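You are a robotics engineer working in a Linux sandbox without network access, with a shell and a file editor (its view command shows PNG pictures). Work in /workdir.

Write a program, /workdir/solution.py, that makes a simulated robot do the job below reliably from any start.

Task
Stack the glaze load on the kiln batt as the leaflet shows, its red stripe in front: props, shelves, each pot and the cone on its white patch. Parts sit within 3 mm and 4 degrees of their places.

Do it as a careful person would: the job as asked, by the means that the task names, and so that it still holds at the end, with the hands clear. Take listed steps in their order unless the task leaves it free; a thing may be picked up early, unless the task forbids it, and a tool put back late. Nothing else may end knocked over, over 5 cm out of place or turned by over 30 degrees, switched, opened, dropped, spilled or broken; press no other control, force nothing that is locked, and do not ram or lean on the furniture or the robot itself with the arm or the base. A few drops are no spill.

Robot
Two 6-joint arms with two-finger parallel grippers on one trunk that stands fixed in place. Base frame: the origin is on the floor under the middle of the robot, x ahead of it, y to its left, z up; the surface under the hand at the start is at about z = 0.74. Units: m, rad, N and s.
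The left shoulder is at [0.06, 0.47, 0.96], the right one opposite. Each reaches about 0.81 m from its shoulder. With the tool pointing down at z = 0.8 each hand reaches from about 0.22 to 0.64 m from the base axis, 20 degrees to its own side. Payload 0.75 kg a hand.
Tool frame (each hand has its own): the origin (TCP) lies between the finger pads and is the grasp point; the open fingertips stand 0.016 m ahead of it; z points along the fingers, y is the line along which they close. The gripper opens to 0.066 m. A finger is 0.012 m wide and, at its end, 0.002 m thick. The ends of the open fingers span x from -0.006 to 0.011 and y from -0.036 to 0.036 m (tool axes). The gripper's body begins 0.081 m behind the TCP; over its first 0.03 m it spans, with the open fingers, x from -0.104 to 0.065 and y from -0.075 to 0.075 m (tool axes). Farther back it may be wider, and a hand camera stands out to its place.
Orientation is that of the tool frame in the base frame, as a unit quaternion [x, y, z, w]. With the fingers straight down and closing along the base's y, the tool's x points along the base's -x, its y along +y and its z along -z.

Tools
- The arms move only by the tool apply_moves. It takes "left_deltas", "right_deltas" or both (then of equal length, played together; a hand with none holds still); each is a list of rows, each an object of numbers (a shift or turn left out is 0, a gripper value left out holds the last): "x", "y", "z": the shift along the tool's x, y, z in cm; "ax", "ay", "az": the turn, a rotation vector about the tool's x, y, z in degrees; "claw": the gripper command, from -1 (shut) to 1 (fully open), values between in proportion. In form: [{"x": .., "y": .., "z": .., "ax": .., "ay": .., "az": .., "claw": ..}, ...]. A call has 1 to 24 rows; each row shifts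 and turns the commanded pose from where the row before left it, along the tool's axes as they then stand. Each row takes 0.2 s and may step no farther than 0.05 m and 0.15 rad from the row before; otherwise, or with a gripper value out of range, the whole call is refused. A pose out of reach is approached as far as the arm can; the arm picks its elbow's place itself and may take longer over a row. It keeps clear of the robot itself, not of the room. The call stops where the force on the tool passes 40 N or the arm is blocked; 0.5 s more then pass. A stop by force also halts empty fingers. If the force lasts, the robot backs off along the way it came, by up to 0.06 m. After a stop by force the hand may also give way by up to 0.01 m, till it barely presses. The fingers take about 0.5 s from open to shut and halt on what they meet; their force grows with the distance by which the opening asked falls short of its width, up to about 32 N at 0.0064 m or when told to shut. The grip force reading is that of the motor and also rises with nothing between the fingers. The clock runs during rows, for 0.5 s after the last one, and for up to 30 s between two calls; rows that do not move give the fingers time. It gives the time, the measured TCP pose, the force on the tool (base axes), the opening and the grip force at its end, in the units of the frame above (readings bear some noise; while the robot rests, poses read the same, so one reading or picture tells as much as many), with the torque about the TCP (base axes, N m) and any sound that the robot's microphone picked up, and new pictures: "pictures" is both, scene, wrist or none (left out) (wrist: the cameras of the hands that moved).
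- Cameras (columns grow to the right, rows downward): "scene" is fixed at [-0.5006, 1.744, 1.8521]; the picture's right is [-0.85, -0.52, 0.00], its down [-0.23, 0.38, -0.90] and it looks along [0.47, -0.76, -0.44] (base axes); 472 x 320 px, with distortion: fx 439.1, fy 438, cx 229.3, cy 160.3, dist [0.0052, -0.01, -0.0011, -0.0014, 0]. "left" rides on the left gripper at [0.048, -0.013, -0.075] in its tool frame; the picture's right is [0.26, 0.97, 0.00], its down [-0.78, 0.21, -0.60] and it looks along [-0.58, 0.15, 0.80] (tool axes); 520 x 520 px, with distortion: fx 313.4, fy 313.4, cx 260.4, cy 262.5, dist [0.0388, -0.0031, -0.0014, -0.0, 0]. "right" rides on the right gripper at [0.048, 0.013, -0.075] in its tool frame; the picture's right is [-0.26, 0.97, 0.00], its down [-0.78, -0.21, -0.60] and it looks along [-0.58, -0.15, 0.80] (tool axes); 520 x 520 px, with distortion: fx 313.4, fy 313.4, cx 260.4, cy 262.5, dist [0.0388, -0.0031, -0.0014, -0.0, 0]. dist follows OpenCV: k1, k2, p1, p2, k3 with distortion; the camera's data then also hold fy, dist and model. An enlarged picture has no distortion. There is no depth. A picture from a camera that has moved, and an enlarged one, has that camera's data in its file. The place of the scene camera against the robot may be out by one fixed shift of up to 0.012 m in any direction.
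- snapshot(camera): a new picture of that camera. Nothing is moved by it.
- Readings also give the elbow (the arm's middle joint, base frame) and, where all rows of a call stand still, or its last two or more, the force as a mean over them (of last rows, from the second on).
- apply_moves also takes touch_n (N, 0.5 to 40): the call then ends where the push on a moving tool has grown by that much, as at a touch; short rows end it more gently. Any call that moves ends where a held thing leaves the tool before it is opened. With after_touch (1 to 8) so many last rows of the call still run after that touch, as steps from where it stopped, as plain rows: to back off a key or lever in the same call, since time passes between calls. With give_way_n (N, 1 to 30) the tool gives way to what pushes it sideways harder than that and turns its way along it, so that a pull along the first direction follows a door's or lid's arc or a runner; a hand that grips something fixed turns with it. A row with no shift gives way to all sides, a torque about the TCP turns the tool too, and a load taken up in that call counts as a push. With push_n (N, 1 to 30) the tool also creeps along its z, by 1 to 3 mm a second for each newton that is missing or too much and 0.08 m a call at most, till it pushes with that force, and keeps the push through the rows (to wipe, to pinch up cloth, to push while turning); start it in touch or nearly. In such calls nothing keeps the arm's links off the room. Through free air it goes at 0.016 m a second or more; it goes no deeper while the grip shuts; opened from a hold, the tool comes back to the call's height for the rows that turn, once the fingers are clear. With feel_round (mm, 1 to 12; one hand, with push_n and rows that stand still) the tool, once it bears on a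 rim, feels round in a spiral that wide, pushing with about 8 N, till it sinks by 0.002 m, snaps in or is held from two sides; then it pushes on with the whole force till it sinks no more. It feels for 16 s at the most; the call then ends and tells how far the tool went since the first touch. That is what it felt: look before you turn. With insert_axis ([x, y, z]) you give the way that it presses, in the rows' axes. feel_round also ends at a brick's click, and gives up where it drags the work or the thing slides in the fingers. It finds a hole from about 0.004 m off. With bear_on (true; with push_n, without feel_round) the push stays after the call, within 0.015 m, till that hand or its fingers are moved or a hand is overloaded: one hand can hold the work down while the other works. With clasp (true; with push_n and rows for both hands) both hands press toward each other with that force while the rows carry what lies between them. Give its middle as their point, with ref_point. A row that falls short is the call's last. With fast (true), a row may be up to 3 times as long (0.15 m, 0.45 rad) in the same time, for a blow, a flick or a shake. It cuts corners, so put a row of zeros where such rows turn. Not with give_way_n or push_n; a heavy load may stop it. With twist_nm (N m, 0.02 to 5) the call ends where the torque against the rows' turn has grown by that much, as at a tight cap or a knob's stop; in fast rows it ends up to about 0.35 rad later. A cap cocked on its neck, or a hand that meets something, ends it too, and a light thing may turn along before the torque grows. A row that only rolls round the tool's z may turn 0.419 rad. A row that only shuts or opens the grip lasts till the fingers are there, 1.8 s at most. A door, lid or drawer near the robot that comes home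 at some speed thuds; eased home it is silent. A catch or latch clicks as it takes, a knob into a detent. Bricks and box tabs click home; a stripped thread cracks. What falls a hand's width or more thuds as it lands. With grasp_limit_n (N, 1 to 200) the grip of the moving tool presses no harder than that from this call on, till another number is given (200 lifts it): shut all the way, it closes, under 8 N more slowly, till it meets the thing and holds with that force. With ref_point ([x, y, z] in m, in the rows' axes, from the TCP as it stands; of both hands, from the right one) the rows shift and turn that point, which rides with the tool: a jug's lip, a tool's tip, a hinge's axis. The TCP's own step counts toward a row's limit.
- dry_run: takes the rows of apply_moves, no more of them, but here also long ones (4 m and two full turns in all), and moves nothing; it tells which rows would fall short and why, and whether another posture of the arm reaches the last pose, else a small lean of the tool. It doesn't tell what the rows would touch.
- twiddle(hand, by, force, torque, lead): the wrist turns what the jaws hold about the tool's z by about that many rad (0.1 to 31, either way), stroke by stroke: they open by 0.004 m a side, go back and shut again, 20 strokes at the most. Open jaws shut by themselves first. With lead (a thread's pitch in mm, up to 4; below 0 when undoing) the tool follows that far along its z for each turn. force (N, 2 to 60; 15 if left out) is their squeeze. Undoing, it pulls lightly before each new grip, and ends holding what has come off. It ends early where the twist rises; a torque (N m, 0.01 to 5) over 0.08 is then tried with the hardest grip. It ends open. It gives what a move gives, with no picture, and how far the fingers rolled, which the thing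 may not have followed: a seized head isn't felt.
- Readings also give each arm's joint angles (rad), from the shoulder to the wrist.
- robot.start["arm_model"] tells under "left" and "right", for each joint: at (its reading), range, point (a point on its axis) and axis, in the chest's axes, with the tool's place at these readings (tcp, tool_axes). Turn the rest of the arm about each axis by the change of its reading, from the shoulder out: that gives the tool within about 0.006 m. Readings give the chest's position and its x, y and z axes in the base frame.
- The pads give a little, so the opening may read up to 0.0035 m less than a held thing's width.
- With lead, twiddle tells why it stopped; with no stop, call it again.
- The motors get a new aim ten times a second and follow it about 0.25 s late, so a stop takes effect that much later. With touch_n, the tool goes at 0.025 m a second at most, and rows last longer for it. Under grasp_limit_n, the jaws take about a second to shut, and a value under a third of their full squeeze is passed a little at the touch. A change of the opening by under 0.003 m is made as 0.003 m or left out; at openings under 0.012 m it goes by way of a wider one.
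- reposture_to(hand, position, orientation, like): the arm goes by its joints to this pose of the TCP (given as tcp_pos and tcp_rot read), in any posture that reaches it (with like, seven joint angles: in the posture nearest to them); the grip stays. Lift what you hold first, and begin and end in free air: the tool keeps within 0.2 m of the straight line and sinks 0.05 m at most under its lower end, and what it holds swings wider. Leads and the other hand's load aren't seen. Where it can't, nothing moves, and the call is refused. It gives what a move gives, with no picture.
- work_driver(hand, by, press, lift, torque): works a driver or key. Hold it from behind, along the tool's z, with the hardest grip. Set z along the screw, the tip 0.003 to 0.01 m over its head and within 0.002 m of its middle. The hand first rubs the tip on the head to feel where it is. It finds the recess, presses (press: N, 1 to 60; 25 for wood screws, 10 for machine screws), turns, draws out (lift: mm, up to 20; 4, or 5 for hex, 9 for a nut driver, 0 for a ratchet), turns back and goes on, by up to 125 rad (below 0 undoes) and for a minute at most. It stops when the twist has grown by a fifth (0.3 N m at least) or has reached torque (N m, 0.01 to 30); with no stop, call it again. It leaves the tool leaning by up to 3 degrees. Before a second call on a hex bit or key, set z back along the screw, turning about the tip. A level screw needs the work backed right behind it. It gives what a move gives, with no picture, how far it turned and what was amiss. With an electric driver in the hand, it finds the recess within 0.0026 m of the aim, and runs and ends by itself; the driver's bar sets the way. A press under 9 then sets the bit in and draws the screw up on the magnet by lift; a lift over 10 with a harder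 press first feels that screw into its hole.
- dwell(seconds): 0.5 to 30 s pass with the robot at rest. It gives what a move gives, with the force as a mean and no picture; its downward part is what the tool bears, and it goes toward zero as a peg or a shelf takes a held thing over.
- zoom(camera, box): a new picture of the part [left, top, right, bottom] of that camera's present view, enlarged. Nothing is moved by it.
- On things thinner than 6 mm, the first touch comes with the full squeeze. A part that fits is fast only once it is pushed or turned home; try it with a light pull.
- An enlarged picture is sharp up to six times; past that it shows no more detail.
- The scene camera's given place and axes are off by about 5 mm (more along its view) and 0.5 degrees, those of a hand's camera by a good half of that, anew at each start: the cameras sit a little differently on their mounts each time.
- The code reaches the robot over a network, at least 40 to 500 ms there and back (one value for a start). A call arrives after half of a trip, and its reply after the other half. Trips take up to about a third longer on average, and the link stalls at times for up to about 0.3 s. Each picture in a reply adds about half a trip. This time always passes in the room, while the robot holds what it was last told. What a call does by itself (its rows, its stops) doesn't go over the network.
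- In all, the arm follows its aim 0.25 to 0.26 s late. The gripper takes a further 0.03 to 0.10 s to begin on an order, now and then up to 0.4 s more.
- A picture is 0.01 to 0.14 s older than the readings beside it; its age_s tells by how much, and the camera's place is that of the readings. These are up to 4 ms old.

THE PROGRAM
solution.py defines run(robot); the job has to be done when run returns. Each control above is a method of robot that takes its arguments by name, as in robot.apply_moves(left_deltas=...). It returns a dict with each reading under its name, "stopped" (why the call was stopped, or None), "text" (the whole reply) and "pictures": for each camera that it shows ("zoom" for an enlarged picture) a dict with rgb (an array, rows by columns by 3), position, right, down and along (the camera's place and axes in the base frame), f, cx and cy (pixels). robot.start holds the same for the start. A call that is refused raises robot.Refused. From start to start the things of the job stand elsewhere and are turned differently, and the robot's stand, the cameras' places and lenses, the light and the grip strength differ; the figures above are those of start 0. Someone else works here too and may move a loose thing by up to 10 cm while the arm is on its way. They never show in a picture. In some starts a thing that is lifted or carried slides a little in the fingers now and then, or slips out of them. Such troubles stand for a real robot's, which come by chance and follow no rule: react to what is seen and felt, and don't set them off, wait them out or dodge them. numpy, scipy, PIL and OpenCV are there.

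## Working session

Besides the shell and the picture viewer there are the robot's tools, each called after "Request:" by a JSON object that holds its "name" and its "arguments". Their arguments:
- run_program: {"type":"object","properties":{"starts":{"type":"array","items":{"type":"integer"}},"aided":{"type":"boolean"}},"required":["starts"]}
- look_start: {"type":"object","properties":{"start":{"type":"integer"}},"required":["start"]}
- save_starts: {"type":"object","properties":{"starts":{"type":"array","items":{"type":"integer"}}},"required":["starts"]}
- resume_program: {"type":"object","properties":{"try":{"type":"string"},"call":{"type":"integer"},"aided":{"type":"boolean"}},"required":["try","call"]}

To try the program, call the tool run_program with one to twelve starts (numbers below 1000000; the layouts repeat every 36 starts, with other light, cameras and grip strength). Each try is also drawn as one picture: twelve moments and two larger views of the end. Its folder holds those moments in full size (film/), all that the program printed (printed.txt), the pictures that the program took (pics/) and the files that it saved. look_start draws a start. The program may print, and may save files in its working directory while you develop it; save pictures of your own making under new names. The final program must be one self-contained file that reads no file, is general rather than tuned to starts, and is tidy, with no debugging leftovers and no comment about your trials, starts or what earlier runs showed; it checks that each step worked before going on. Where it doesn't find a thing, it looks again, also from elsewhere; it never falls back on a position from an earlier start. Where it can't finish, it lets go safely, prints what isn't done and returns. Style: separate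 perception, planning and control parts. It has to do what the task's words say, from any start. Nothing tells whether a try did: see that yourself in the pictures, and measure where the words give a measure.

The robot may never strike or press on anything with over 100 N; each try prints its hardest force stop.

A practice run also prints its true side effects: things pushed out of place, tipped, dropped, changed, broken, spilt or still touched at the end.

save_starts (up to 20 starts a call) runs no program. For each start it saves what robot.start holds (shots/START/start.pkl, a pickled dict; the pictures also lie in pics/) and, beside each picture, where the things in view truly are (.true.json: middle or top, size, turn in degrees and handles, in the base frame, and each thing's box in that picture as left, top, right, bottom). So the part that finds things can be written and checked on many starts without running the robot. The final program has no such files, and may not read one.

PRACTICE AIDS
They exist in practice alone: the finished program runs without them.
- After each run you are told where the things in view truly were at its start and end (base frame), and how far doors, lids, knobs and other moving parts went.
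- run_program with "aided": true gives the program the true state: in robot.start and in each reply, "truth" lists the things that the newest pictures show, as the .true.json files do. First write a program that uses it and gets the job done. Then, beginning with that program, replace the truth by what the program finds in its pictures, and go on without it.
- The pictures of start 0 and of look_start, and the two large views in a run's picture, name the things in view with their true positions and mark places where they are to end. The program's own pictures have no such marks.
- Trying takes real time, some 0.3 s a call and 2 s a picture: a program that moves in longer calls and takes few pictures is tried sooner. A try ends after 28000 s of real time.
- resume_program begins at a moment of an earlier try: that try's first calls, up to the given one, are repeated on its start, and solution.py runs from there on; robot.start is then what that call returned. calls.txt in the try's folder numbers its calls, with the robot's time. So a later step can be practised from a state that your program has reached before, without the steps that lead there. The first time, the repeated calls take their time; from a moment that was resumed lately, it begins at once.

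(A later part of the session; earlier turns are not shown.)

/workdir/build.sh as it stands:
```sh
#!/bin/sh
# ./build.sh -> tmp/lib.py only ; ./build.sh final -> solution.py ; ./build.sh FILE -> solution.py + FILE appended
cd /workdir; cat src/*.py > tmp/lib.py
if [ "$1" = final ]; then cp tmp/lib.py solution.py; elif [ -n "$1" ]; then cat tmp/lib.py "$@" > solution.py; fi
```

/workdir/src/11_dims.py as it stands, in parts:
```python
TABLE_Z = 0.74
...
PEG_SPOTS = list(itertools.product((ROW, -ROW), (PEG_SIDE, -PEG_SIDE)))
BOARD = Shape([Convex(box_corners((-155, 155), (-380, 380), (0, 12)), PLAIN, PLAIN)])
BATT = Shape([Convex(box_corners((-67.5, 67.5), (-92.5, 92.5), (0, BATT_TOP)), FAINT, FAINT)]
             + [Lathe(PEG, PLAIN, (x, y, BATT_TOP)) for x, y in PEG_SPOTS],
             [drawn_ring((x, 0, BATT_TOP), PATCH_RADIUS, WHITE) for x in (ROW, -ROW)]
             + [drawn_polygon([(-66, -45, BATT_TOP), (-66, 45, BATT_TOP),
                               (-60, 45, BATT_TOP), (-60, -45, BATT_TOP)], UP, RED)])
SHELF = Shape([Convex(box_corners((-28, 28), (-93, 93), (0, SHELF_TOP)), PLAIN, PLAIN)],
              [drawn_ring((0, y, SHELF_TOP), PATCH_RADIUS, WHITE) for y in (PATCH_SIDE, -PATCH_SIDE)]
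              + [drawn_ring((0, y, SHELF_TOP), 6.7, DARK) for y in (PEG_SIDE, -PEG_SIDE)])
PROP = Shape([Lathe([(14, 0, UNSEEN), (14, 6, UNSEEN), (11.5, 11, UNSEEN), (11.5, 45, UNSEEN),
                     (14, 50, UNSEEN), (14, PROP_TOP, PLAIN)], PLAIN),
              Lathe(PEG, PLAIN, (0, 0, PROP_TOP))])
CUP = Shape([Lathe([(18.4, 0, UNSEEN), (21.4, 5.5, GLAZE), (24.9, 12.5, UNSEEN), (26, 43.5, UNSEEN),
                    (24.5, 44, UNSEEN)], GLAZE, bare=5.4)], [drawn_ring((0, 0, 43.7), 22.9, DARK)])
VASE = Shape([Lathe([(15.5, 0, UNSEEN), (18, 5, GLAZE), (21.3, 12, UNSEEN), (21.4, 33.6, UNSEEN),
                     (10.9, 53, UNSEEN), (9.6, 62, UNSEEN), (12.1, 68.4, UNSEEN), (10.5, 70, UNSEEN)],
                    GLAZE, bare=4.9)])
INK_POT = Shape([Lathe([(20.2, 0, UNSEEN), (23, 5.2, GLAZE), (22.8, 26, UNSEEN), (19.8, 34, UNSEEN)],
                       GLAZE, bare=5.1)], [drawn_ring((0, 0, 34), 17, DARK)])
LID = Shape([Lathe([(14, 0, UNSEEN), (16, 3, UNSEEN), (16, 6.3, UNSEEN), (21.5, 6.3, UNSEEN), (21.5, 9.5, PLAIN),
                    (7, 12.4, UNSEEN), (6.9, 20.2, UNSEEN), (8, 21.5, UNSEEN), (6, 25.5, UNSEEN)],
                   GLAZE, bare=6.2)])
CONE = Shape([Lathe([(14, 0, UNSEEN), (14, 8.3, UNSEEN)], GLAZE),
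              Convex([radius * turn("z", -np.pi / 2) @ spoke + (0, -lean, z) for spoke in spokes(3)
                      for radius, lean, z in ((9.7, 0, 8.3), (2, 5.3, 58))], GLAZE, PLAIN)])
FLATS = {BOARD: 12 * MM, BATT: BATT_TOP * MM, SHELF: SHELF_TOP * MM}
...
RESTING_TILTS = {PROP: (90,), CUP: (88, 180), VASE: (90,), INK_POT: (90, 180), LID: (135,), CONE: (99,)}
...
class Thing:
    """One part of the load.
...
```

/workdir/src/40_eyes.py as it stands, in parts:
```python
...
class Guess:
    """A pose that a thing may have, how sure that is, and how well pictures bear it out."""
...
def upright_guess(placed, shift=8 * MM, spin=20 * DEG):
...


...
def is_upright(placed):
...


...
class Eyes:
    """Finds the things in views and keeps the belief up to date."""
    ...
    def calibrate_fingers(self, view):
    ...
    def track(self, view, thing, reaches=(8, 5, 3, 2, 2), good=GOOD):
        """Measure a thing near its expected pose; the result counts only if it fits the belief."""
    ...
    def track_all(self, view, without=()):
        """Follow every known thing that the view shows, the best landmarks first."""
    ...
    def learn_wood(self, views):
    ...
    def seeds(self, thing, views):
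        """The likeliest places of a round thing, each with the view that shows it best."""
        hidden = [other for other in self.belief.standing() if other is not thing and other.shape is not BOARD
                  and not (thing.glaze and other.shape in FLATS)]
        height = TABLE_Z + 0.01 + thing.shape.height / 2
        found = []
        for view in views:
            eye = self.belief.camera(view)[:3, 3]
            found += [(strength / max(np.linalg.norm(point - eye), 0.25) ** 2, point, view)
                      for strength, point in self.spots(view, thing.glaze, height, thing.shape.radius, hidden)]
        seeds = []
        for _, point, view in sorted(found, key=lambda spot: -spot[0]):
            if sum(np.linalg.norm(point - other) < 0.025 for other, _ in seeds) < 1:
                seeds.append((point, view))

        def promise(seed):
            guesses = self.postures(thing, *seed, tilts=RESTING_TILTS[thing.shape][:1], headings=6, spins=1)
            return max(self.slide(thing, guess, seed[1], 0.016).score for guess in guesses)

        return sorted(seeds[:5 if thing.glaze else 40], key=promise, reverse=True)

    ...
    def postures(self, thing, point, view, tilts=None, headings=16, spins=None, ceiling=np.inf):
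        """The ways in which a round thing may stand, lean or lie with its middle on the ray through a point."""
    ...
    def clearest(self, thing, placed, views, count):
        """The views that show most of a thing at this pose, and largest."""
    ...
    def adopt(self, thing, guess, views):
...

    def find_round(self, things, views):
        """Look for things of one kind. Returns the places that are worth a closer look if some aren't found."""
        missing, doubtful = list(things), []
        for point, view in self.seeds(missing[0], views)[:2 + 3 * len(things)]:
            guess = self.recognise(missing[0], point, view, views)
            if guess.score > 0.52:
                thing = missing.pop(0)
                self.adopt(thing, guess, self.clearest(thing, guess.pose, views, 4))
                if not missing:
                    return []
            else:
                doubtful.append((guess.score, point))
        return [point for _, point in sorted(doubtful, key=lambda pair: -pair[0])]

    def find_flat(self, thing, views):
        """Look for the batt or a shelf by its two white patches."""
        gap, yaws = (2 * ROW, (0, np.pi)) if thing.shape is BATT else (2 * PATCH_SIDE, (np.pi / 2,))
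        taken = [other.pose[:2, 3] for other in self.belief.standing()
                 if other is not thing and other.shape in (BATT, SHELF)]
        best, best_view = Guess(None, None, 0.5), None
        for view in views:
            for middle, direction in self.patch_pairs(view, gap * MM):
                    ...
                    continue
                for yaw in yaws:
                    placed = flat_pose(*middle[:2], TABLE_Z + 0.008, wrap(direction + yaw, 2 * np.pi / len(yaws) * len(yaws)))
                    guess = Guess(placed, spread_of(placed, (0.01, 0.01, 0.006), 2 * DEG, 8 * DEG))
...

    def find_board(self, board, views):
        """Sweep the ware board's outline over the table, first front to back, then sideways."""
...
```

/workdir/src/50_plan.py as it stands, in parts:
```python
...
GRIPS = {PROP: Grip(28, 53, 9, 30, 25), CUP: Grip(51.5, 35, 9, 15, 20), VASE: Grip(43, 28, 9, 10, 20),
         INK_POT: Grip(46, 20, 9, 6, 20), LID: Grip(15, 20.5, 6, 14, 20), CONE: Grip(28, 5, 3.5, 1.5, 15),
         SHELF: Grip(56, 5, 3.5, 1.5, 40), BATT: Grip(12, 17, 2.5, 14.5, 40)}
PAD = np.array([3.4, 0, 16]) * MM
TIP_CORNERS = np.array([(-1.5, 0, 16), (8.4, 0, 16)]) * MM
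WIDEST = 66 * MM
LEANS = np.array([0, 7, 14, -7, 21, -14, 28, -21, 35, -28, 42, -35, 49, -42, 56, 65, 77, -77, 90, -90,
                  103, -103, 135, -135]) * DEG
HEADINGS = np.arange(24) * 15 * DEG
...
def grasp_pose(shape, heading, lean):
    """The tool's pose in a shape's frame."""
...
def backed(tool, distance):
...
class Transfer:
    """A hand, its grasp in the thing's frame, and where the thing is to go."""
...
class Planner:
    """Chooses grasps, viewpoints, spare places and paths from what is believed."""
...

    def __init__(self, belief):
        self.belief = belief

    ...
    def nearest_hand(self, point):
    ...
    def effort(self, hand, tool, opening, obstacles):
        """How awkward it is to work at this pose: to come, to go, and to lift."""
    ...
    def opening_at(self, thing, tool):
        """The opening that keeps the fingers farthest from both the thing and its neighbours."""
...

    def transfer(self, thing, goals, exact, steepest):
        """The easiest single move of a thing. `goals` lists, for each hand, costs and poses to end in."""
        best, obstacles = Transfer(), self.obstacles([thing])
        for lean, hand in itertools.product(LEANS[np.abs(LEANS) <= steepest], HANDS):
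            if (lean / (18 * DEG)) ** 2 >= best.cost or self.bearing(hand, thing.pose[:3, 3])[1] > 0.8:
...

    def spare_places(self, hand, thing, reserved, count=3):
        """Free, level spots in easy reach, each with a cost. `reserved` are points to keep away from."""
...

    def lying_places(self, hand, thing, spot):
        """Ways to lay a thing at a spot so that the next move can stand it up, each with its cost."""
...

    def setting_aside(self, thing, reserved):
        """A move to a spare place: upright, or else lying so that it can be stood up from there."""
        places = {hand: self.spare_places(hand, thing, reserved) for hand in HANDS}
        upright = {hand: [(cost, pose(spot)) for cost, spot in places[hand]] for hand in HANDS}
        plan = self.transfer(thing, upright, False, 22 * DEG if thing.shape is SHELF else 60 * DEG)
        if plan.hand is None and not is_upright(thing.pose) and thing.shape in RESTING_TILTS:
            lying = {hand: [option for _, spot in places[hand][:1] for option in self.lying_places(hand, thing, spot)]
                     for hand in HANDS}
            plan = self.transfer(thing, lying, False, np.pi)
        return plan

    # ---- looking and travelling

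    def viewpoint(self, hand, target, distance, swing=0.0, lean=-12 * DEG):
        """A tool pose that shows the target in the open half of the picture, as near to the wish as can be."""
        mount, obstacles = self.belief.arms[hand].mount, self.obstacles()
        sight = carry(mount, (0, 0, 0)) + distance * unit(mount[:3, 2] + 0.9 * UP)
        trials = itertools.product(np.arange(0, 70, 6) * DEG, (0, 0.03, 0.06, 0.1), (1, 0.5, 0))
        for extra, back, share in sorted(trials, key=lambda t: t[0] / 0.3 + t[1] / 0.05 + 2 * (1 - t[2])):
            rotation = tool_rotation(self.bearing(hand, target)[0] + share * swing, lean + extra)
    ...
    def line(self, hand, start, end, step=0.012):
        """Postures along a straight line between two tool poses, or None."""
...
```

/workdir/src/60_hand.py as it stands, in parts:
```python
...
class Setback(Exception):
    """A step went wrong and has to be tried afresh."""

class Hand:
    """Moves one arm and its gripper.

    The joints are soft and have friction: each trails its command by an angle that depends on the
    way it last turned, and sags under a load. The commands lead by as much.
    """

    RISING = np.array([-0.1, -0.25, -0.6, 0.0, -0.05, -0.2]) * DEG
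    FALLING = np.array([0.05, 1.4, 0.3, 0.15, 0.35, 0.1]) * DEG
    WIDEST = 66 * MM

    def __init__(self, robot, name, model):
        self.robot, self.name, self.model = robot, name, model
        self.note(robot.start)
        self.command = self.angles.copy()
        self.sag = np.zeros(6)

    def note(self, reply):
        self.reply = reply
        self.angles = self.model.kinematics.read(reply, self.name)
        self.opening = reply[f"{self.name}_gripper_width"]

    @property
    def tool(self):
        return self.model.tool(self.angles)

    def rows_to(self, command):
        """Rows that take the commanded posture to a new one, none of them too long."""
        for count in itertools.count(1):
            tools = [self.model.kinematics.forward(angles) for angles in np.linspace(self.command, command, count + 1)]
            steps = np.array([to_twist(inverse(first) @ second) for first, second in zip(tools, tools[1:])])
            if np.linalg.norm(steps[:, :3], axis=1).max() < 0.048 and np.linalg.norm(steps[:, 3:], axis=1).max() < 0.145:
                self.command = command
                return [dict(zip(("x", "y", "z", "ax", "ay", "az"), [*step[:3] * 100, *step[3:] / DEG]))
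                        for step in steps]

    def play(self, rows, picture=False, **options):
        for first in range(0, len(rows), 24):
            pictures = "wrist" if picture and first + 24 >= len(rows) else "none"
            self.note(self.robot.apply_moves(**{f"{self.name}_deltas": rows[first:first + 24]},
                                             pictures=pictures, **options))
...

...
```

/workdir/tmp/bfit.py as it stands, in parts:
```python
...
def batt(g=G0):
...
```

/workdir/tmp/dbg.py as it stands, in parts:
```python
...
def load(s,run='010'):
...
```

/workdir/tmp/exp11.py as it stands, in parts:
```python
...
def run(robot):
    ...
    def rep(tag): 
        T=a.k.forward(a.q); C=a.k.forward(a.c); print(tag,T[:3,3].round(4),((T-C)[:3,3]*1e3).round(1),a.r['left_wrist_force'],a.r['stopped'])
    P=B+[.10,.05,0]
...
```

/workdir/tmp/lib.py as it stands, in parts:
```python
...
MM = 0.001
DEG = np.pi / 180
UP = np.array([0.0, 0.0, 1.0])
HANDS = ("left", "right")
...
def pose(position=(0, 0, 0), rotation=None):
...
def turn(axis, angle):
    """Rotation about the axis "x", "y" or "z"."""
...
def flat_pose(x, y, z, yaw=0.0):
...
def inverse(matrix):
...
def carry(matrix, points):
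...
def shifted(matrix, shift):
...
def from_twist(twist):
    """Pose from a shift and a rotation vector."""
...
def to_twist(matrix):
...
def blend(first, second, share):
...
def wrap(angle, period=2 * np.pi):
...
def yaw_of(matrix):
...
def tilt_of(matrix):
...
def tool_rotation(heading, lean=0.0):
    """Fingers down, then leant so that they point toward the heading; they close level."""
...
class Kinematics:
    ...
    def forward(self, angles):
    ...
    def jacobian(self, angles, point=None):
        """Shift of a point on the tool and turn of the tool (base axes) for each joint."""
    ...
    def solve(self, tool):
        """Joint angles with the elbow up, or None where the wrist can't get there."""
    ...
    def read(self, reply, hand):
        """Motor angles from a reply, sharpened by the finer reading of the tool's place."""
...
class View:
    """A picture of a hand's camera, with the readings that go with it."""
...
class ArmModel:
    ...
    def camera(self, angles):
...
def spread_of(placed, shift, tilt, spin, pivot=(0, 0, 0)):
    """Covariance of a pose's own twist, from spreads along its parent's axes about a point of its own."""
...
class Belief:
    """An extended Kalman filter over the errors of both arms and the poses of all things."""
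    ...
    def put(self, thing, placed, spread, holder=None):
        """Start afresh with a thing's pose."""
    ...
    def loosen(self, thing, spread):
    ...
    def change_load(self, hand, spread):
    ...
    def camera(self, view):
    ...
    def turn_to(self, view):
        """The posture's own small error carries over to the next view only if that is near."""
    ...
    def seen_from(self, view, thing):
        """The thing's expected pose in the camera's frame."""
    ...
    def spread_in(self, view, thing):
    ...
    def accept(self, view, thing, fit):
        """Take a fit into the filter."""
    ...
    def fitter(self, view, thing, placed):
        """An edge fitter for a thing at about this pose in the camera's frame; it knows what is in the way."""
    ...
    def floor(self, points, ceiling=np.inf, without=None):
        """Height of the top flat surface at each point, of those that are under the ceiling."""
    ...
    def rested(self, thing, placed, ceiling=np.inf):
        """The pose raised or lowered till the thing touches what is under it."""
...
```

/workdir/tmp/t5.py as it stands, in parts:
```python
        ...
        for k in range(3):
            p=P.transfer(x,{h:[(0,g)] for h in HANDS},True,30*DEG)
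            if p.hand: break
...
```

```bash
cd /workdir; python3 - <<'E'
p='/workdir/src/50_plan.py'; s=open(p).read()
a=s.index("    def lying_places("); b=s.index("    # ---- looking and travelling")
s=s[:a]+'''    def setting_aside(self, thing, reserved):
        """A move to a spare place: upright, or else lying so that it can be stood up from there."""
        obstacles = self.obstacles([thing])
        places = {hand: self.spare_places(hand, thing, reserved) for hand in HANDS}
        upright = {hand: [(cost, pose(spot)) for cost, spot in places[hand]] for hand in HANDS}
        plan = self.transfer(thing, upright, False, (22 if thing.shape is SHELF else 60) * DEG, obstacles)
        if plan.hand or is_upright(thing.pose) or thing.shape in FLATS:
            return plan
        lying = {hand: [] for hand in HANDS}
        for hand, heading in itertools.product(HANDS, HEADINGS[::2]):
            rotation = turn("z", heading) @ turn("y", RESTING_TILTS[thing.shape][0] * DEG)
            for _, spot in places[hand][:1]:
                laid = self.belief.rested(thing, pose(spot - rotation @ thing.shape.middle, rotation))
                onward = self.transfer(Thing(thing.name, thing.shape, pose=laid), {hand: upright[hand][:1]},
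                                       False, 60 * DEG, obstacles)
                lying[hand].append((onward.cost, laid))
        return self.transfer(thing, lying, False, np.pi, obstacles)

'''+s[b:]
s=s.replace('''    def transfer(self, thing, goals, exact, steepest):
        """The easiest single move of a thing. `goals` lists, for each hand, costs and poses to end in."""
        best, obstacles = Transfer(), self.obstacles([thing])
        for lean, hand in itertools.product(LEANS[np.abs(LEANS) <= steepest], HANDS):''','''    def transfer(self, thing, goals, exact, steepest, obstacles):
        """The easiest single move of a thing. `goals` lists, for each hand, costs and poses to end in."""
        best = Transfer()
        for lean, hand in itertools.product(LEANS[np.abs(LEANS) <= steepest], goals):''')
s=s.replace('''    def spare_places(''','''    def setting_home(self, thing, goal, steepest):
        """A move of a thing straight to its place in the stack."""
        return self.transfer(thing, dict.fromkeys(HANDS, [(0, goal)]), True, steepest, self.obstacles([thing]))

    def spare_places(''')
open(p,'w').write(s)
p='/workdir/tmp/t5.py'; s=open(p).read()
s=s.replace("P.transfer(x,{h:[(0,g)] for h in HANDS},True,30*DEG)","P.setting_home(x,g,30*DEG)"); open(p,'w').write(s)

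p='/workdir/src/60_hand.py'; s=open(p).read()
s=s[:s.index("class Hand:")]+'''class Hand:
    """Moves one arm and its gripper.

    The joints are soft and have friction: each trails its command by an angle that depends on the
    way it last turned, and sags under a load. The commands lead by as much.
    """

    RISING = np.array([-0.1, -0.25, -0.55, -0.1, -0.2, -0.15]) * DEG
    FALLING = np.array([0.08, 1.4, 0.4, 0.1, 0.2, 0.15]) * DEG
    RESTING = (RISING + FALLING) / 2

    def __init__(self, robot, name, model):
        self.robot, self.name, self.model = robot, name, model
        self.note(robot.start)
        self.sag = np.zeros(6)
        self.load = None
        self.parked = False
        self.take_stock()

    def note(self, reply):
        self.reply = reply
        self.angles = self.model.kinematics.read(reply, self.name)
        self.opening = reply[f"{self.name}_gripper_width"]

    @property
    def tool(self):
        return self.model.tool(self.angles)

    def take_stock(self):
        """Command the arm to stay where it is, so that its command is known."""
        self.command = self.angles - self.RESTING - self.sag
        tool = self.model.kinematics.forward(self.command)
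        try:
            self.note(self.robot.reposture_to(hand=self.name, position=tool[:3, 3].tolist(),
                                              orientation=Rotation.from_matrix(tool[:3, :3]).as_quat().tolist(),
                                              like=list(self.reply[f"{self.name}_joint angles"])))
        except self.robot.Refused:
            pass

    def rows_to(self, command):
        """Rows that take the commanded posture to a new one, none of them too long."""
        for count in itertools.count(1):
            tools = [self.model.kinematics.forward(angles) for angles in np.linspace(self.command, command, count + 1)]
            steps = np.array([to_twist(inverse(first) @ second) for first, second in zip(tools, tools[1:])])
            if (np.linalg.norm(steps.reshape(-1, 2, 3), axis=2) < (0.048, 0.145)).all():
                self.command = command
                return [dict(zip(("x", "y", "z", "ax", "ay", "az"), np.r_[step[:3] * 100, step[3:] / DEG].tolist()))
                        for step in steps]

    def play(self, rows, picture=False, **options):
        for first in range(0, len(rows), 24):
            pictures = "wrist" if picture and first + 24 >= len(rows) else "none"
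            self.note(self.robot.apply_moves(**{f"{self.name}_deltas": rows[first:first + 24]},
                                             pictures=pictures, **options))
            stopped = self.reply["stopped"]
            if stopped or "out of reach" in self.reply["text"]:
                self.take_stock()
                raise Setback(f"the {self.name} arm stopped short: {stopped or 'out of reach'}")

    def follow(self, path, picture=False, learn=0.5):
        """Go through a list of postures. What the joints miss at the end counts, in part, as sag."""
        expected, driven, rows = self.angles, np.zeros(6, bool), []
        for goal in path:
            moving = np.abs(goal - expected) > 0.04 * DEG
            lag = np.where(moving, np.where(goal > expected, self.RISING, self.FALLING), self.RESTING)
            expected = np.where(moving, goal, expected)
            rows += self.rows_to(np.where(driven & ~moving, self.command, expected - lag - self.sag))
            driven |= moving
        self.play(rows + [{}], picture)
        self.sag = (self.sag + learn * driven * (self.angles - expected)).clip(-2 * DEG, 2 * DEG)

    def settle(self, tool, point, across, upright=1.5 * MM, tries=5):
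        """Correct the tool's pose till a point that rides with it is this near to its place."""
        for _ in range(tries):
            here = carry(self.tool, point)
            miss = np.r_[carry(tool, point) - here, Rotation.from_matrix(tool[:3, :3] @ self.tool[:3, :3].T).as_rotvec()]
            if np.hypot(*miss[:2]) < across and abs(miss[2]) < upright and abs(miss[5]) < 0.6 * DEG:
                return
            weights = 1 / np.array([0.3 * MM, 0.3 * MM, 0.7 * upright, 1 * DEG, 1 * DEG, 0.3 * DEG])
            slopes = self.model.kinematics.jacobian(self.angles, here) * weights[:, None]
            reluctance = np.diag(1 / (np.array([0.15, 0.15, 0.1, 0.6, 0.6, 0.6]) * DEG) ** 2)
            self.follow([self.angles + np.linalg.solve(slopes.T @ slopes + reluctance, slopes.T @ (weights * miss))])

    def relax(self):
        """Take the strain out of the joints, so that they stay put when the fingers open."""
        self.play(self.rows_to(self.angles - self.RESTING - self.sag))

    def open(self, opening=WIDEST):
        if abs(opening - self.opening) > 1.5 * MM or self.load:
            self.play([{"claw": 2 * opening / WIDEST - 1}, {}], grasp_limit_n=200)

    def shut(self, force):
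        self.play([{"claw": -1}, {}], grasp_limit_n=force)
'''
open(p,'w').write(s)

p='/workdir/src/40_eyes.py'; s=open(p).read()
s=s.replace("wrap(direction + yaw, 2 * np.pi / len(yaws) * len(yaws))","direction + yaw")
s=s.replace("if sum(np.linalg.norm(point - other) < 0.025 for other, _ in seeds) < 1:","if all(np.linalg.norm(point - other) > 0.025 for other, _ in seeds):")
s=s.replace('''    def find_round(self, things, views):
        """Look for things of one kind. Returns the places that are worth a closer look if some aren't found."""
        missing, doubtful = list(things), []
        for point, view in self.seeds(missing[0], views)[:2 + 3 * len(things)]:''','''    def find_round(self, things, views, hint=None):
        """Look for things of one kind. Returns the places that are worth a closer look if some aren't found."""
        missing, doubtful = list(things), []
        seeds = self.seeds(missing[0], views)[:2 + 3 * len(things)]
        for point, view in seeds if hint is None else [(hint, views[0]), *seeds]:''')
s=s.replace('''    def find_board(''','''    def find_shelf(self, shelf, views):
        guess, view = self.find_flat(shelf, views)
        if view:
            level = self.belief.floor(guess.pose[None, :3, 3], guess.pose[2, 3] + 0.008)[0]
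            placed = flat_pose(*guess.pose[:2, 3], level, yaw_of(guess.pose))
            self.adopt(shelf, Guess(placed, spread_of(placed, (8 * MM, 8 * MM, 1 * MM), 1 * DEG, 5 * DEG)),
                       [view] + self.clearest(shelf, placed, views, 3))

    def sight_batt(self, batt, view):
        """Measure the batt even where it is far from its expected pose; this is what calibrates the arms."""
        if batt.pose is not None and self.track(view, batt, good=0.7):
            return True
        guess, _ = self.find_flat(batt, [view])
        if guess.score < 0.6:
            return False
        if batt.pose is None:
            placed = flat_pose(*guess.pose[:2, 3], TABLE_Z + FLATS[BOARD], yaw_of(guess.pose))
            self.belief.put(batt, placed, upright_guess(placed, 0.03).spread)
        self.belief.turn_to(view)
        expected = self.belief.seen_from(view, batt)
        fit = self.belief.fitter(view, batt, expected).fit(
            expected, self.belief.spread_in(view, batt), inverse(self.belief.camera(view)) @ guess.pose)
        if fit.share > 0.6:
            self.belief.accept(view, batt, fit)
        return fit.share > 0.6

    def find_board(''')
open(p,'w').write(s)
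E
cat > src/70_skills.py <<'E'


class Skills:
    """Looking, taking and setting down, each checked as it goes."""

    # Tool poses that show the left half of the table: x, y, z, heading and lean in degrees.
    SURVEY = [(0.26, 0.08, 1.0, -25, -8), (0.44, 0.19, 0.98, -20, 3), (0.29, 0.32, 0.98, -10, -8),
              (0.45, 0.42, 0.98, -10, 0), (0.32, 0.52, 0.98, -5, -8)]

    def __init__(self, robot, things):
        self.belief = Belief(robot.start, things)
        self.eyes, self.planner = Eyes(self.belief), Planner(self.belief)
        self.hands = {name: Hand(robot, name, self.belief.arms[name]) for name in HANDS}

    # ---- moving

    def park(self, hand):
        if not hand.parked:
            side = 1 if hand.name == "left" else -1
            hand.follow(self.route(hand, pose((0.29, 0.55 * side, 1.02), tool_rotation(0.1 * side))))
            hand.parked = True

    def route(self, hand, tool):
        path = self.planner.route(hand.name, hand.angles, tool, hand.opening, hand.load)
        if path is None:
            raise Setback(f"there is no clear way for the {hand.name} hand")
        return path

    def travel(self, hand, tool, picture=False):
        """Go anywhere, over all things and with the other hand out of the way."""
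        for other in self.hands.values():
            if other is not hand:
                self.park(other)
        hand.parked = False
        hand.follow(self.route(hand, tool), picture)

    def move(self, hand, tool, picture=False, learn=0.5, step=0.012):
        """Go a short, straight way."""
        path = self.planner.line(hand.name, hand.tool, tool, step)
        if path is None:
            raise Setback(f"the {hand.name} hand can't reach there")
        hand.follow(path, picture, learn)

    # ---- looking

    def view(self, hand):
        """The picture that the hand's last move ended with."""
        view = View(hand.reply["pictures"][hand.name], hand.name, hand.angles, hand.opening)
        view.wood = self.eyes.wood.get(hand.name)
        return view

    def observe(self, hand):
        """Bring the belief up to date from the hand's picture; tells which things were seen in place."""
        view = self.view(hand)
        if hand.load:
            self.check_load(hand, view)
        return self.eyes.track_all(view)

    def survey(self):
        views = []
        for hand, side, offset in ((self.hands["right"], -1, 0.03), (self.hands["left"], 1, 0.0)):
            for x, y, z, heading, lean in self.SURVEY[::-1 if hand.parked else 1]:
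                tool = pose((x, side * y + offset, z), tool_rotation(side * heading * DEG, lean * DEG))
                self.travel(hand, tool, True)
                views.append(self.view(hand))
        return views

    def look_at(self, hand, point, distance, swing=0.0, lean=-12 * DEG):
        tool = self.planner.viewpoint(hand.name, point, distance, swing, lean)
        if tool is None:
            return None
        hand.open()
        self.travel(hand, tool, True)
        return self.view(hand)

    def look_round(self, point, without=(), distance=0.2, hand=None):
        """Close views of a place from two sides."""
        hand, views = hand or self.hands[self.planner.nearest_hand(point)], []
        for swing, lean in ((-40 * DEG, -10 * DEG), (40 * DEG, 8 * DEG)):
            view = self.look_at(hand, point, distance, swing, lean)
            if view:
                self.eyes.track_all(view, without)
                views.append(view)
        return views

    def search(self, things, views, hint=None):
        """Find things of one kind in some views, with closer looks where they leave a doubt."""
        if things[0].shape is SHELF:
            for shelf in things:
                self.eyes.find_shelf(shelf, views)
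            return
        for point in self.eyes.find_round(things, views, hint)[:1 + len(things)]:
            missing = [thing for thing in things if thing.pose is None]
            close = self.look_round(point) if missing else []
            if close:
                self.eyes.find_round(missing, close, point)

    def locate(self, thing):
        """Look afresh at a thing that is to be taken, and search for it if it has gone."""
        if thing.pose is not None:
            point = carry(thing.pose, thing.shape.middle)
            views = self.look_round(point, [thing], 0.25 if thing.shape is SHELF else 0.2)
            thing.pose = None
            if views:
                self.search([thing], views, point)
        if thing.pose is None:
            self.search([thing], self.survey())
        if thing.pose is None:
            raise Setback(f"the {thing.name} is nowhere to be seen")

    # ---- taking

    def reach_for(self, hand, thing, grasp):
        """Bring the open fingers round a thing, looking at it on the way."""
        def approach(clearance):
            tool = thing.pose @ grasp
            top = carry(thing.pose, thing.shape.skin)[:, 2].max()
            return backed(tool, (top + clearance - carry(tool, TIP_CORNERS)[:, 2].min()) / -tool[2, 2])

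        hand.open()
        for clearance, go in ((0.035, self.travel), (0.008, self.move)):
            go(hand, approach(clearance), True)
            view = self.view(hand)
            self.eyes.track_all(view, [thing])
            self.belief.loosen(thing, spread_of(thing.pose, (1 * MM, 1 * MM, 0), 0, 0.5 * DEG))
            if not self.eyes.track(view, thing):
                raise Setback(f"the {thing.name} isn't where it was")
        tool = thing.pose @ grasp
        hand.open(self.planner.opening_at(thing, tool))
        self.move(hand, backed(tool, 0.006), step=0.008)
        if np.linalg.norm((hand.tool - backed(tool, 0.006))[:3, 3]) > 7 * MM:
            raise Setback(f"something is in the way to the {thing.name}")
        self.move(hand, tool, learn=0, step=0.004)
        hand.settle(tool, PAD, 1.6 * MM, 1.0 * MM if GRIPS[thing.shape].depth < 5 else 2.5 * MM, 3)

    def holds(self, hand, thing):
        return -6 * MM < hand.opening - GRIPS[thing.shape].width * MM < 3 * MM

    def take(self, hand, thing, grasp):
        self.reach_for(hand, thing, grasp)
        hand.shut(GRIPS[thing.shape].force)
        if not self.holds(hand, thing):
            raise Setback(f"the fingers missed the {thing.name}")
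        # Shutting centres the thing between the fingers, but leaves it where it is along them.
        held = from_twist(to_twist(inverse(hand.tool) @ thing.pose @ grasp) * (1, 0, 1, 0, 1, 0)) @ inverse(grasp)
        pivot = carry(grasp, PAD)
        self.belief.put(thing, held, spread_of(held, (1 * MM, 0.4 * MM, 1 * MM), 1.5 * DEG, 2 * DEG, pivot), hand.name)
        self.belief.change_load(hand.name, 1.0)
        hand.load, hand.empty_sag = thing, hand.sag
        self.move(hand, shifted(hand.tool, UP * 0.035), True, step=0.007)
        self.observe(hand)

    def check_load(self, hand, view):
        """Measure how the thing sits in the fingers; it may have slid since the last look."""
        thing = hand.load
        if hand.opening < 0.3 * GRIPS[thing.shape].width * MM:
            raise Setback(f"the {thing.name} has slipped out")
        pivot = carry(inverse(thing.pose), PAD)
        for shift, tilt, reaches, good in ((0.5 * MM, 0.7 * DEG, (6, 4, 3, 2, 2), 0.5),
                                           (5 * MM, 8 * DEG, (24, 16, 10, 6, 4, 3, 2), 0.42)):
            self.belief.loosen(thing, spread_of(thing.pose, (shift, 0.1 * MM, shift), tilt, tilt / 2, pivot))
            if self.eyes.track(view, thing, reaches, good):
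                return
        raise Setback(f"the {thing.name} sits in the fingers in an unknown way")

    # ---- setting down

    def press_down(self, hand, goal, start, step=4 * MM):
        """Lower the load from a height over its goal till it is borne. Gives its miss then."""
        for height in np.arange(start, -22 * MM, -step):
            self.move(hand, shifted(goal, UP * height) @ inverse(hand.load.pose), learn=0, step=0.003)
            miss = (hand.tool @ hand.load.pose - goal)[:3, 3]
            if miss[2] - height > 4 * MM:
                break
        return miss

    def set_down(self, hand, goal, entry=0.0, within=np.inf):
        """Put the load at a goal, which is a function that gives its pose as now believed.

        `entry` is the depth by which it goes over a peg or into a mouth, `within` the miss that is allowed.
        """
        thing = hand.load

        def over(height):
            return shifted(goal(), UP * (entry + height)) @ inverse(thing.pose)

        self.travel(hand, over(0.022), True)
        self.observe(hand)
        for attempt in range(7):
            self.move(hand, over(0.006), True, step=0.006)
            self.observe(hand)
            hand.settle(over(0.004), thing.pose[:3, 3], min(within, 3 * MM) / 2, 2 * MM)
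            miss = self.press_down(hand, goal(), entry - 1 * MM)
            self.on_touch(hand, attempt, miss)
            if not entry and abs(miss[2]) > 3.5 * MM and attempt < 2:
                pass
            elif (not entry or miss[2] < entry / 2) and (entry or np.hypot(*miss[:2]) < within * (1 + attempt / 8)):
                return self.let_go(hand, goal())
            self.move(hand, shifted(hand.tool, UP * (entry + 0.012 - miss[2])), step=0.004)
        raise Setback(f"the {thing.name} won't go into its place")

    def on_touch(self, hand, attempt, miss):
        pass

    def let_go(self, hand, goal):
        """Open the fingers and draw them off. The thing is expected to settle as it would at the goal."""
        thing, placed = hand.load, hand.tool @ hand.load.pose
        settled = pose((*placed[:2, 3], goal[2, 3]), goal[:3, :3])
        hand.sag = hand.empty_sag
        hand.relax()
        hand.open(self.planner.opening_at(thing, hand.tool))
        hand.load = None
        self.belief.change_load(hand.name, 0.01)
        self.belief.put(thing, settled, spread_of(settled, (2 * MM, 2 * MM, 1 * MM), 0.7 * DEG, 3 * DEG))
        self.draw_off(hand, thing)

    def draw_off(self, hand, thing):
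        tool = hand.tool
        rise = carry(thing.pose, thing.shape.skin)[:, 2].max() + 0.012 - carry(tool, TIP_CORNERS)[:, 2].min()
        self.move(hand, backed(tool, max(rise, 0.02) / -tool[2, 2]), step=0.007)
        hand.open()
E
cat > src/80_job.py <<'E'


class Job:
    """The leaflet's steps, in their order."""

    def __init__(self, robot):
        self.robot = robot
        self.board, self.batt = Thing("ware board", BOARD), Thing("batt", BATT)
        self.shelves = [Thing("half shelf", SHELF) for _ in range(2)]
        self.props = [Thing("prop", PROP) for _ in range(4)]
        self.pots = [Thing("green cup", CUP, "green"), Thing("pink cup", CUP, "pink"),
                     Thing("blue vase", VASE, "blue"), Thing("yellow vase", VASE, "yellow"),
                     Thing("ink pot", INK_POT, "purple"), Thing("cone", CONE, "orange"), Thing("lid", LID, "purple")]
        self.skills = Skills(robot, [self.board, self.batt, *self.shelves, *self.pots, *self.props])
        self.belief, self.eyes, self.planner = self.skills.belief, self.skills.eyes, self.skills.planner
        self.hands = self.skills.hands

    def calibrate(self, hand):
        """Learn an arm's errors from views of the batt in different postures."""
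        views = []
        for swing, lean, distance in ((0, -12, 0.3), (-50, 5, 0.26), (50, 5, 0.26), (0, 22, 0.27)):
            view = self.skills.look_at(hand, carry(self.batt.pose, BATT.middle), distance, swing * DEG, lean * DEG)
            if view and self.eyes.sight_batt(self.batt, view):
                views.append(view)
        return views

    def get_bearings(self):
        """Calibrate both arms and find all things."""
        views = self.skills.survey()
        self.eyes.learn_wood(views)
        for view in views[::2]:
            self.eyes.calibrate_fingers(view)
        _, first = self.eyes.find_flat(self.batt, views)
        if first is None or not self.eyes.sight_batt(self.batt, first):
            raise Setback("the batt is nowhere to be seen")
        for name in HANDS:
            views += self.calibrate(self.hands[name])
        self.eyes.find_board(self.board, views)
        for kind in (self.shelves, *([pot] for pot in self.pots), self.props):
            self.skills.search(kind, views)
E
cat > tmp/dev.py <<'E'

# ---------------- dev hooks
import pickle as _pk, time as _time, traceback as _tb
np.set_printoptions(suppress=True,linewidth=200,precision=1)
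_D=dict(n=0,log=[],looks=[],truth={},t=0,f=None,calls=[])
def dlog(*a):
    if _D['f'] is None: _D['f']=open('dev.txt','w')
    print(f"[{_D['n']} {_D['t']:.0f}s]",*a,file=_D['f'],flush=True)
class Rec:
    def __init__(s,r): s.r=r; s.start=r.start; s.Refused=r.Refused; s.see(r.start)
    def see(s,r):
        _D['t']=r.get('t',_D['t'])
        if r.get('truth'): _D['truth']=r['truth']
        _D['calls'].append({k:({c:{a:b for a,b in p.items() if a!='rgb'} for c,p in v.items()} if k=='pictures' else v) for k,v in r.items()})
    def __getattr__(s,k):
        def f(**kw):
            _D['n']+=1
            try: r=getattr(s.r,k)(**kw)
            except s.r.Refused as e: dlog('REFUSED',k,e); _D['calls'].append(('refused',str(e))); raise
            s.see(r)
            if r.get('stopped'): dlog('STOPPED',r['stopped'],r['text'][:200].replace('\n','|'))
            return r
        return f
def _wrap(cls,name,before=None,after=None):
    o=getattr(cls,name)
    def f(s,*a,**k):
        if before: before(s,*a,**k)
        r=o(s,*a,**k)
        if after: after(r,s,*a,**k)
        return r
    setattr(cls,name,f)
def _vi(r,s,*a,**k): s.n=_D['n']
_wrap(View,'__init__',after=_vi)
_om=Eyes.measure
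def _ms(s,view,thing,*a,**k):
    X=None
    F=_om(s,view,thing,*a,**k); _D['looks'].append((view.n,view.hand,view.opening,thing.name,F.pose,round(F.share,2),round(F.expected),thing.holder,s.belief.arms[view.hand].mount)); _D['fit']=F; return F
Eyes.measure=_ms
def true_of(t):
    w=t.name.split()[-1]; c=carry(t.pose,t.shape.middle)
    C=[x for x in _D['truth'] if all(v in x['name'] for v in t.name.split()) and not(w=='pot' and 'lid' in x['name'])]
    return min(C,key=lambda x:np.linalg.norm(c-x['centre'])) if C else None
def where(t):
    if t.pose is None: return t.name+' ?'
    c=carry(t.pose,t.shape.middle); x=None if t.holder else true_of(t)
    return f"{t.name} {(c*1e3).round().astype(int)} tilt{tilt_of(t.pose)/DEG:.0f} yaw{yaw_of(t.pose)/DEG:.0f}"+(f" err{(c-x['centre'])*1e3} T{x['tilt']} Y{wrap(x['yaw']+90,360):.0f}" if x else '')
_wrap(Eyes,'adopt',after=lambda r,s,t,g,v:dlog('adopt %.2f'%g.score,where(t)))
_wrap(Setback,'__init__',before=lambda s,m:dlog('SETBACK',m))
def _lean(g): return np.arctan2(np.hypot(*g[:2,2]),-g[2,2])*np.sign(-g[2,0]+1e-9)/DEG
_wrap(Skills,'reach_for',before=lambda s,h,t,g:dlog('reach',h.name,'lean%.0f'%_lean(g),where(t)),after=lambda r,s,h,t,g:dlog('  at grasp',(h.tool-t.pose@g)[:3,3]*1e3,'share %.2f'%_D['fit'].share,'open %.1f'%(h.opening*1e3)))
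_wrap(Hand,'shut',after=lambda r,s,f:dlog('  shut %.1f'%(s.opening*1e3),s.reply[s.name+'_grasp_force']))
def _cl(s,h,v): _D['p']=h.load.pose.copy()
def _cl2(r,s,h,v):
    d=to_twist(h.load.pose@inverse(_D['p']))
    if np.abs(d[:3]).max()>.0007 or np.abs(d[3:]).max()>DEG or _D['fit'].share<.55: dlog('  inhand',d[:3]*1e3,d[3:]/DEG,'share %.2f'%_D['fit'].share,'w %.1f'%(h.opening*1e3))
_wrap(Skills,'check_load',before=_cl,after=_cl2)
_wrap(Skills,'press_down',after=lambda r,s,h,*a,**k:dlog('  touch',r*1e3,h.reply[h.name+'_wrist_force']))
def dev_end():
    _pk.dump((_D['calls'],_D['looks']),open('dev.pkl','wb')); dlog('cpu',_time.process_time())
E
cat > tmp/exp13.py <<'E'
def run(robot):
    robot=Rec(robot)
    try:
        J=Job(robot); J.get_bearings(); S=J.skills; P=J.planner; batt=J.batt
        for h in HANDS: dlog(h,J.belief.arms[h].errors[:6]/DEG)
        def sight(h):
            J.belief.loosen(batt,spread_of(batt.pose,(.03,.03,.005),4*DEG,25*DEG))
            for sw in(0,.6):
                v=S.look_at(h,carry(batt.pose,BATT.middle),.27,sw); ok=J.eyes.sight_batt(batt,v)
            dlog('batt',ok,where(batt))
        for shift,spin in ((-.03,0),(0,10),(0,-10),(-.06,0),(-.06,0),(-.06,0)):
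            goal=shifted(batt.pose,(shift,0,0))@flat_pose(0,0,0,spin*DEG); best=(np.inf,); ob=P.obstacles([batt])
            for peg,hn,lean,hd in itertools.product(PEG_SPOTS,HANDS,LEANS[:9],HEADINGS):
                g=pose((peg[0]*MM,peg[1]*MM,0))@grasp_pose(BATT,hd,lean); c=(lean/(18*DEG))**2
                if c<best[0]: c+=P.effort(hn,batt.pose@g,.03,ob)
                if c<best[0]: c+=P.effort(hn,shifted(goal@g,UP*.003),.03,ob)
                if c<best[0]: best=(c,hn,g,peg)
            h=J.hands[best[1]]; g=best[2]; dlog('peg',best[3],'goal',goal[:2,3]*1e3,yaw_of(goal)/DEG)
            S.reach_for(h,batt,g); h.shut(40); p0=batt.pose
            for sh in(.5,1):
                S.move(h,blend(p0,goal,sh)@g,True,learn=0,step=.008); dlog('  pulled',(h.tool-blend(p0,goal,sh)@g)[:3,3]*1e3,h.opening,h.reply[h.name+'_wrist_force'],[ (t['centre'],t['yaw'],t['tilt']) for t in _D['truth'] if 'batt' in t['name']])
            batt.pose=h.tool@inverse(g); h.relax(); h.open(.03); S.draw_off(h,batt); sight(h)
    except Exception: dlog(_tb.format_exc())
    dev_end()
E
./build.sh tmp/dev.py tmp/exp13.py; python3 -c "import solution"
```

```text
(no output)
```

Request:
{"name": "run_program", "arguments": {"starts": [10,31], "aided": true}}

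```text
start 10: the program ran to its end; ended at 233 s after 112 calls; force stops 0; side effects: none; picture: runs/013_start10/film.png
truly, at the start (base frame, m): kiln batt with a red stripe middle [0.505, -0.05, 0.763], turned -90.0 degrees; kiln prop middle [0.455, 0.28, 0.784], turned -90.0 degrees; kiln prop middle [0.444, 0.215, 0.784], turned -6.0 degrees; kiln prop middle [0.455, 0.16, 0.784], turned -90.0 degrees; kiln prop middle [0.445, 0.081, 0.784], turned -13.0 degrees; half shelf middle [0.625, 0.19, 0.757], turned -90.0 degrees; half shelf middle [0.535, 0.19, 0.757], turned -90.0 degrees; pink tea cup middle [0.445, -0.247, 0.774], turned 25.0 degrees; green tea cup middle [0.375, -0.107, 0.762], turned 28.0 degrees; blue bud vase middle [0.377, -0.366, 0.775], turned -94.0 degrees; yellow bud vase middle [0.392, -0.43, 0.775], turned 89.0 degrees; purple ink pot middle [0.547, -0.21, 0.769], turned -90.0 degrees; ink pot lid middle [0.574, -0.279, 0.765], turned 29.0 degrees; witness cone middle [0.46, -0.375, 0.781], turned -90.0 degrees; ware board middle [0.575, -0.05, 0.746], turned -90.0 degrees
truly, at the end (base frame, m): kiln batt with a red stripe middle [0.381, -0.045, 0.759], turned -82.0 degrees; kiln prop middle [0.455, 0.16, 0.784], turned -90.0 degrees; kiln prop middle [0.445, 0.081, 0.784], turned -13.0 degrees; half shelf middle [0.625, 0.19, 0.757], turned -90.0 degrees; half shelf middle [0.535, 0.19, 0.757], turned -90.0 degrees; pink tea cup middle [0.445, -0.247, 0.774], turned 25.0 degrees; green tea cup middle [0.296, -0.102, 0.762], turned 62.0 degrees; blue bud vase middle [0.377, -0.366, 0.775], turned -94.0 degrees; yellow bud vase middle [0.392, -0.43, 0.775], turned 89.0 degrees; purple ink pot middle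 [0.547, -0.21, 0.769], turned -90.0 degrees; ink pot lid middle [0.574, -0.279, 0.765], turned 29.0 degrees; witness cone middle [0.46, -0.375, 0.781], turned -90.0 degrees; ware board middle [0.575, -0.05, 0.746], turned -90.0 degrees

start 31: the program ran to its end; ended at 131 s after 54 calls; force stops 0; side effects: none; picture: runs/013_start31/film.png
truly, at the start (base frame, m): kiln batt with a red stripe middle [0.555, 0.15, 0.763], turned -90.0 degrees; kiln prop middle [0.495, 0.568, 0.772], turned 157.0 degrees; kiln prop middle [0.505, 0.42, 0.784], turned -90.0 degrees; kiln prop middle [0.505, 0.36, 0.784], turned -90.0 degrees; kiln prop middle [0.493, 0.296, 0.784], turned 124.0 degrees; half shelf middle [0.675, 0.39, 0.757], turned -90.0 degrees; half shelf middle [0.585, 0.39, 0.757], turned -90.0 degrees; pink tea cup middle [0.488, -0.015, 0.774], turned 75.0 degrees; green tea cup middle [0.413, 0.079, 0.762], turned 150.0 degrees; blue bud vase middle [0.601, -0.262, 0.775], turned 64.0 degrees; yellow bud vase middle [0.625, -0.187, 0.787], turned 152.0 degrees; purple ink pot middle [0.597, -0.01, 0.769], turned -90.0 degrees; ink pot lid middle [0.595, -0.095, 0.765], turned -90.0 degrees; witness cone middle [0.51, -0.175, 0.781], turned -90.0 degrees; ware board middle [0.625, 0.15, 0.746], turned -90.0 degrees
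truly, at the end (base frame, m): kiln batt with a red stripe middle [0.532, 0.155, 0.763], turned -82.0 degrees; kiln prop middle [0.495, 0.568, 0.772], turned 157.0 degrees; kiln prop middle [0.505, 0.42, 0.784], turned -90.0 degrees; kiln prop middle [0.505, 0.36, 0.784], turned -90.0 degrees; kiln prop middle [0.493, 0.296, 0.784], turned 124.0 degrees; half shelf middle [0.675, 0.39, 0.757], turned -90.0 degrees; half shelf middle [0.585, 0.39, 0.757], turned -90.0 degrees; pink tea cup middle [0.488, -0.015, 0.774], turned 76.0 degrees; green tea cup middle [0.413, 0.079, 0.762], turned 150.0 degrees; blue bud vase middle [0.601, -0.262, 0.775], turned 64.0 degrees; yellow bud vase middle [0.625, -0.187, 0.787], turned 152.0 degrees; purple ink pot middle [0.597, -0.01, 0.769], turned -90.0 degrees; ink pot lid middle [0.595, -0.095, 0.765], turned -90.0 degrees; witness cone middle [0.51, -0.175, 0.781], turned -90.0 degrees; ware board middle [0.625, 0.15, 0.746], turned -90.0 degrees; glaze load leaflet middle [0.945, 0.388, 0.873], turned -80.0 degrees
```

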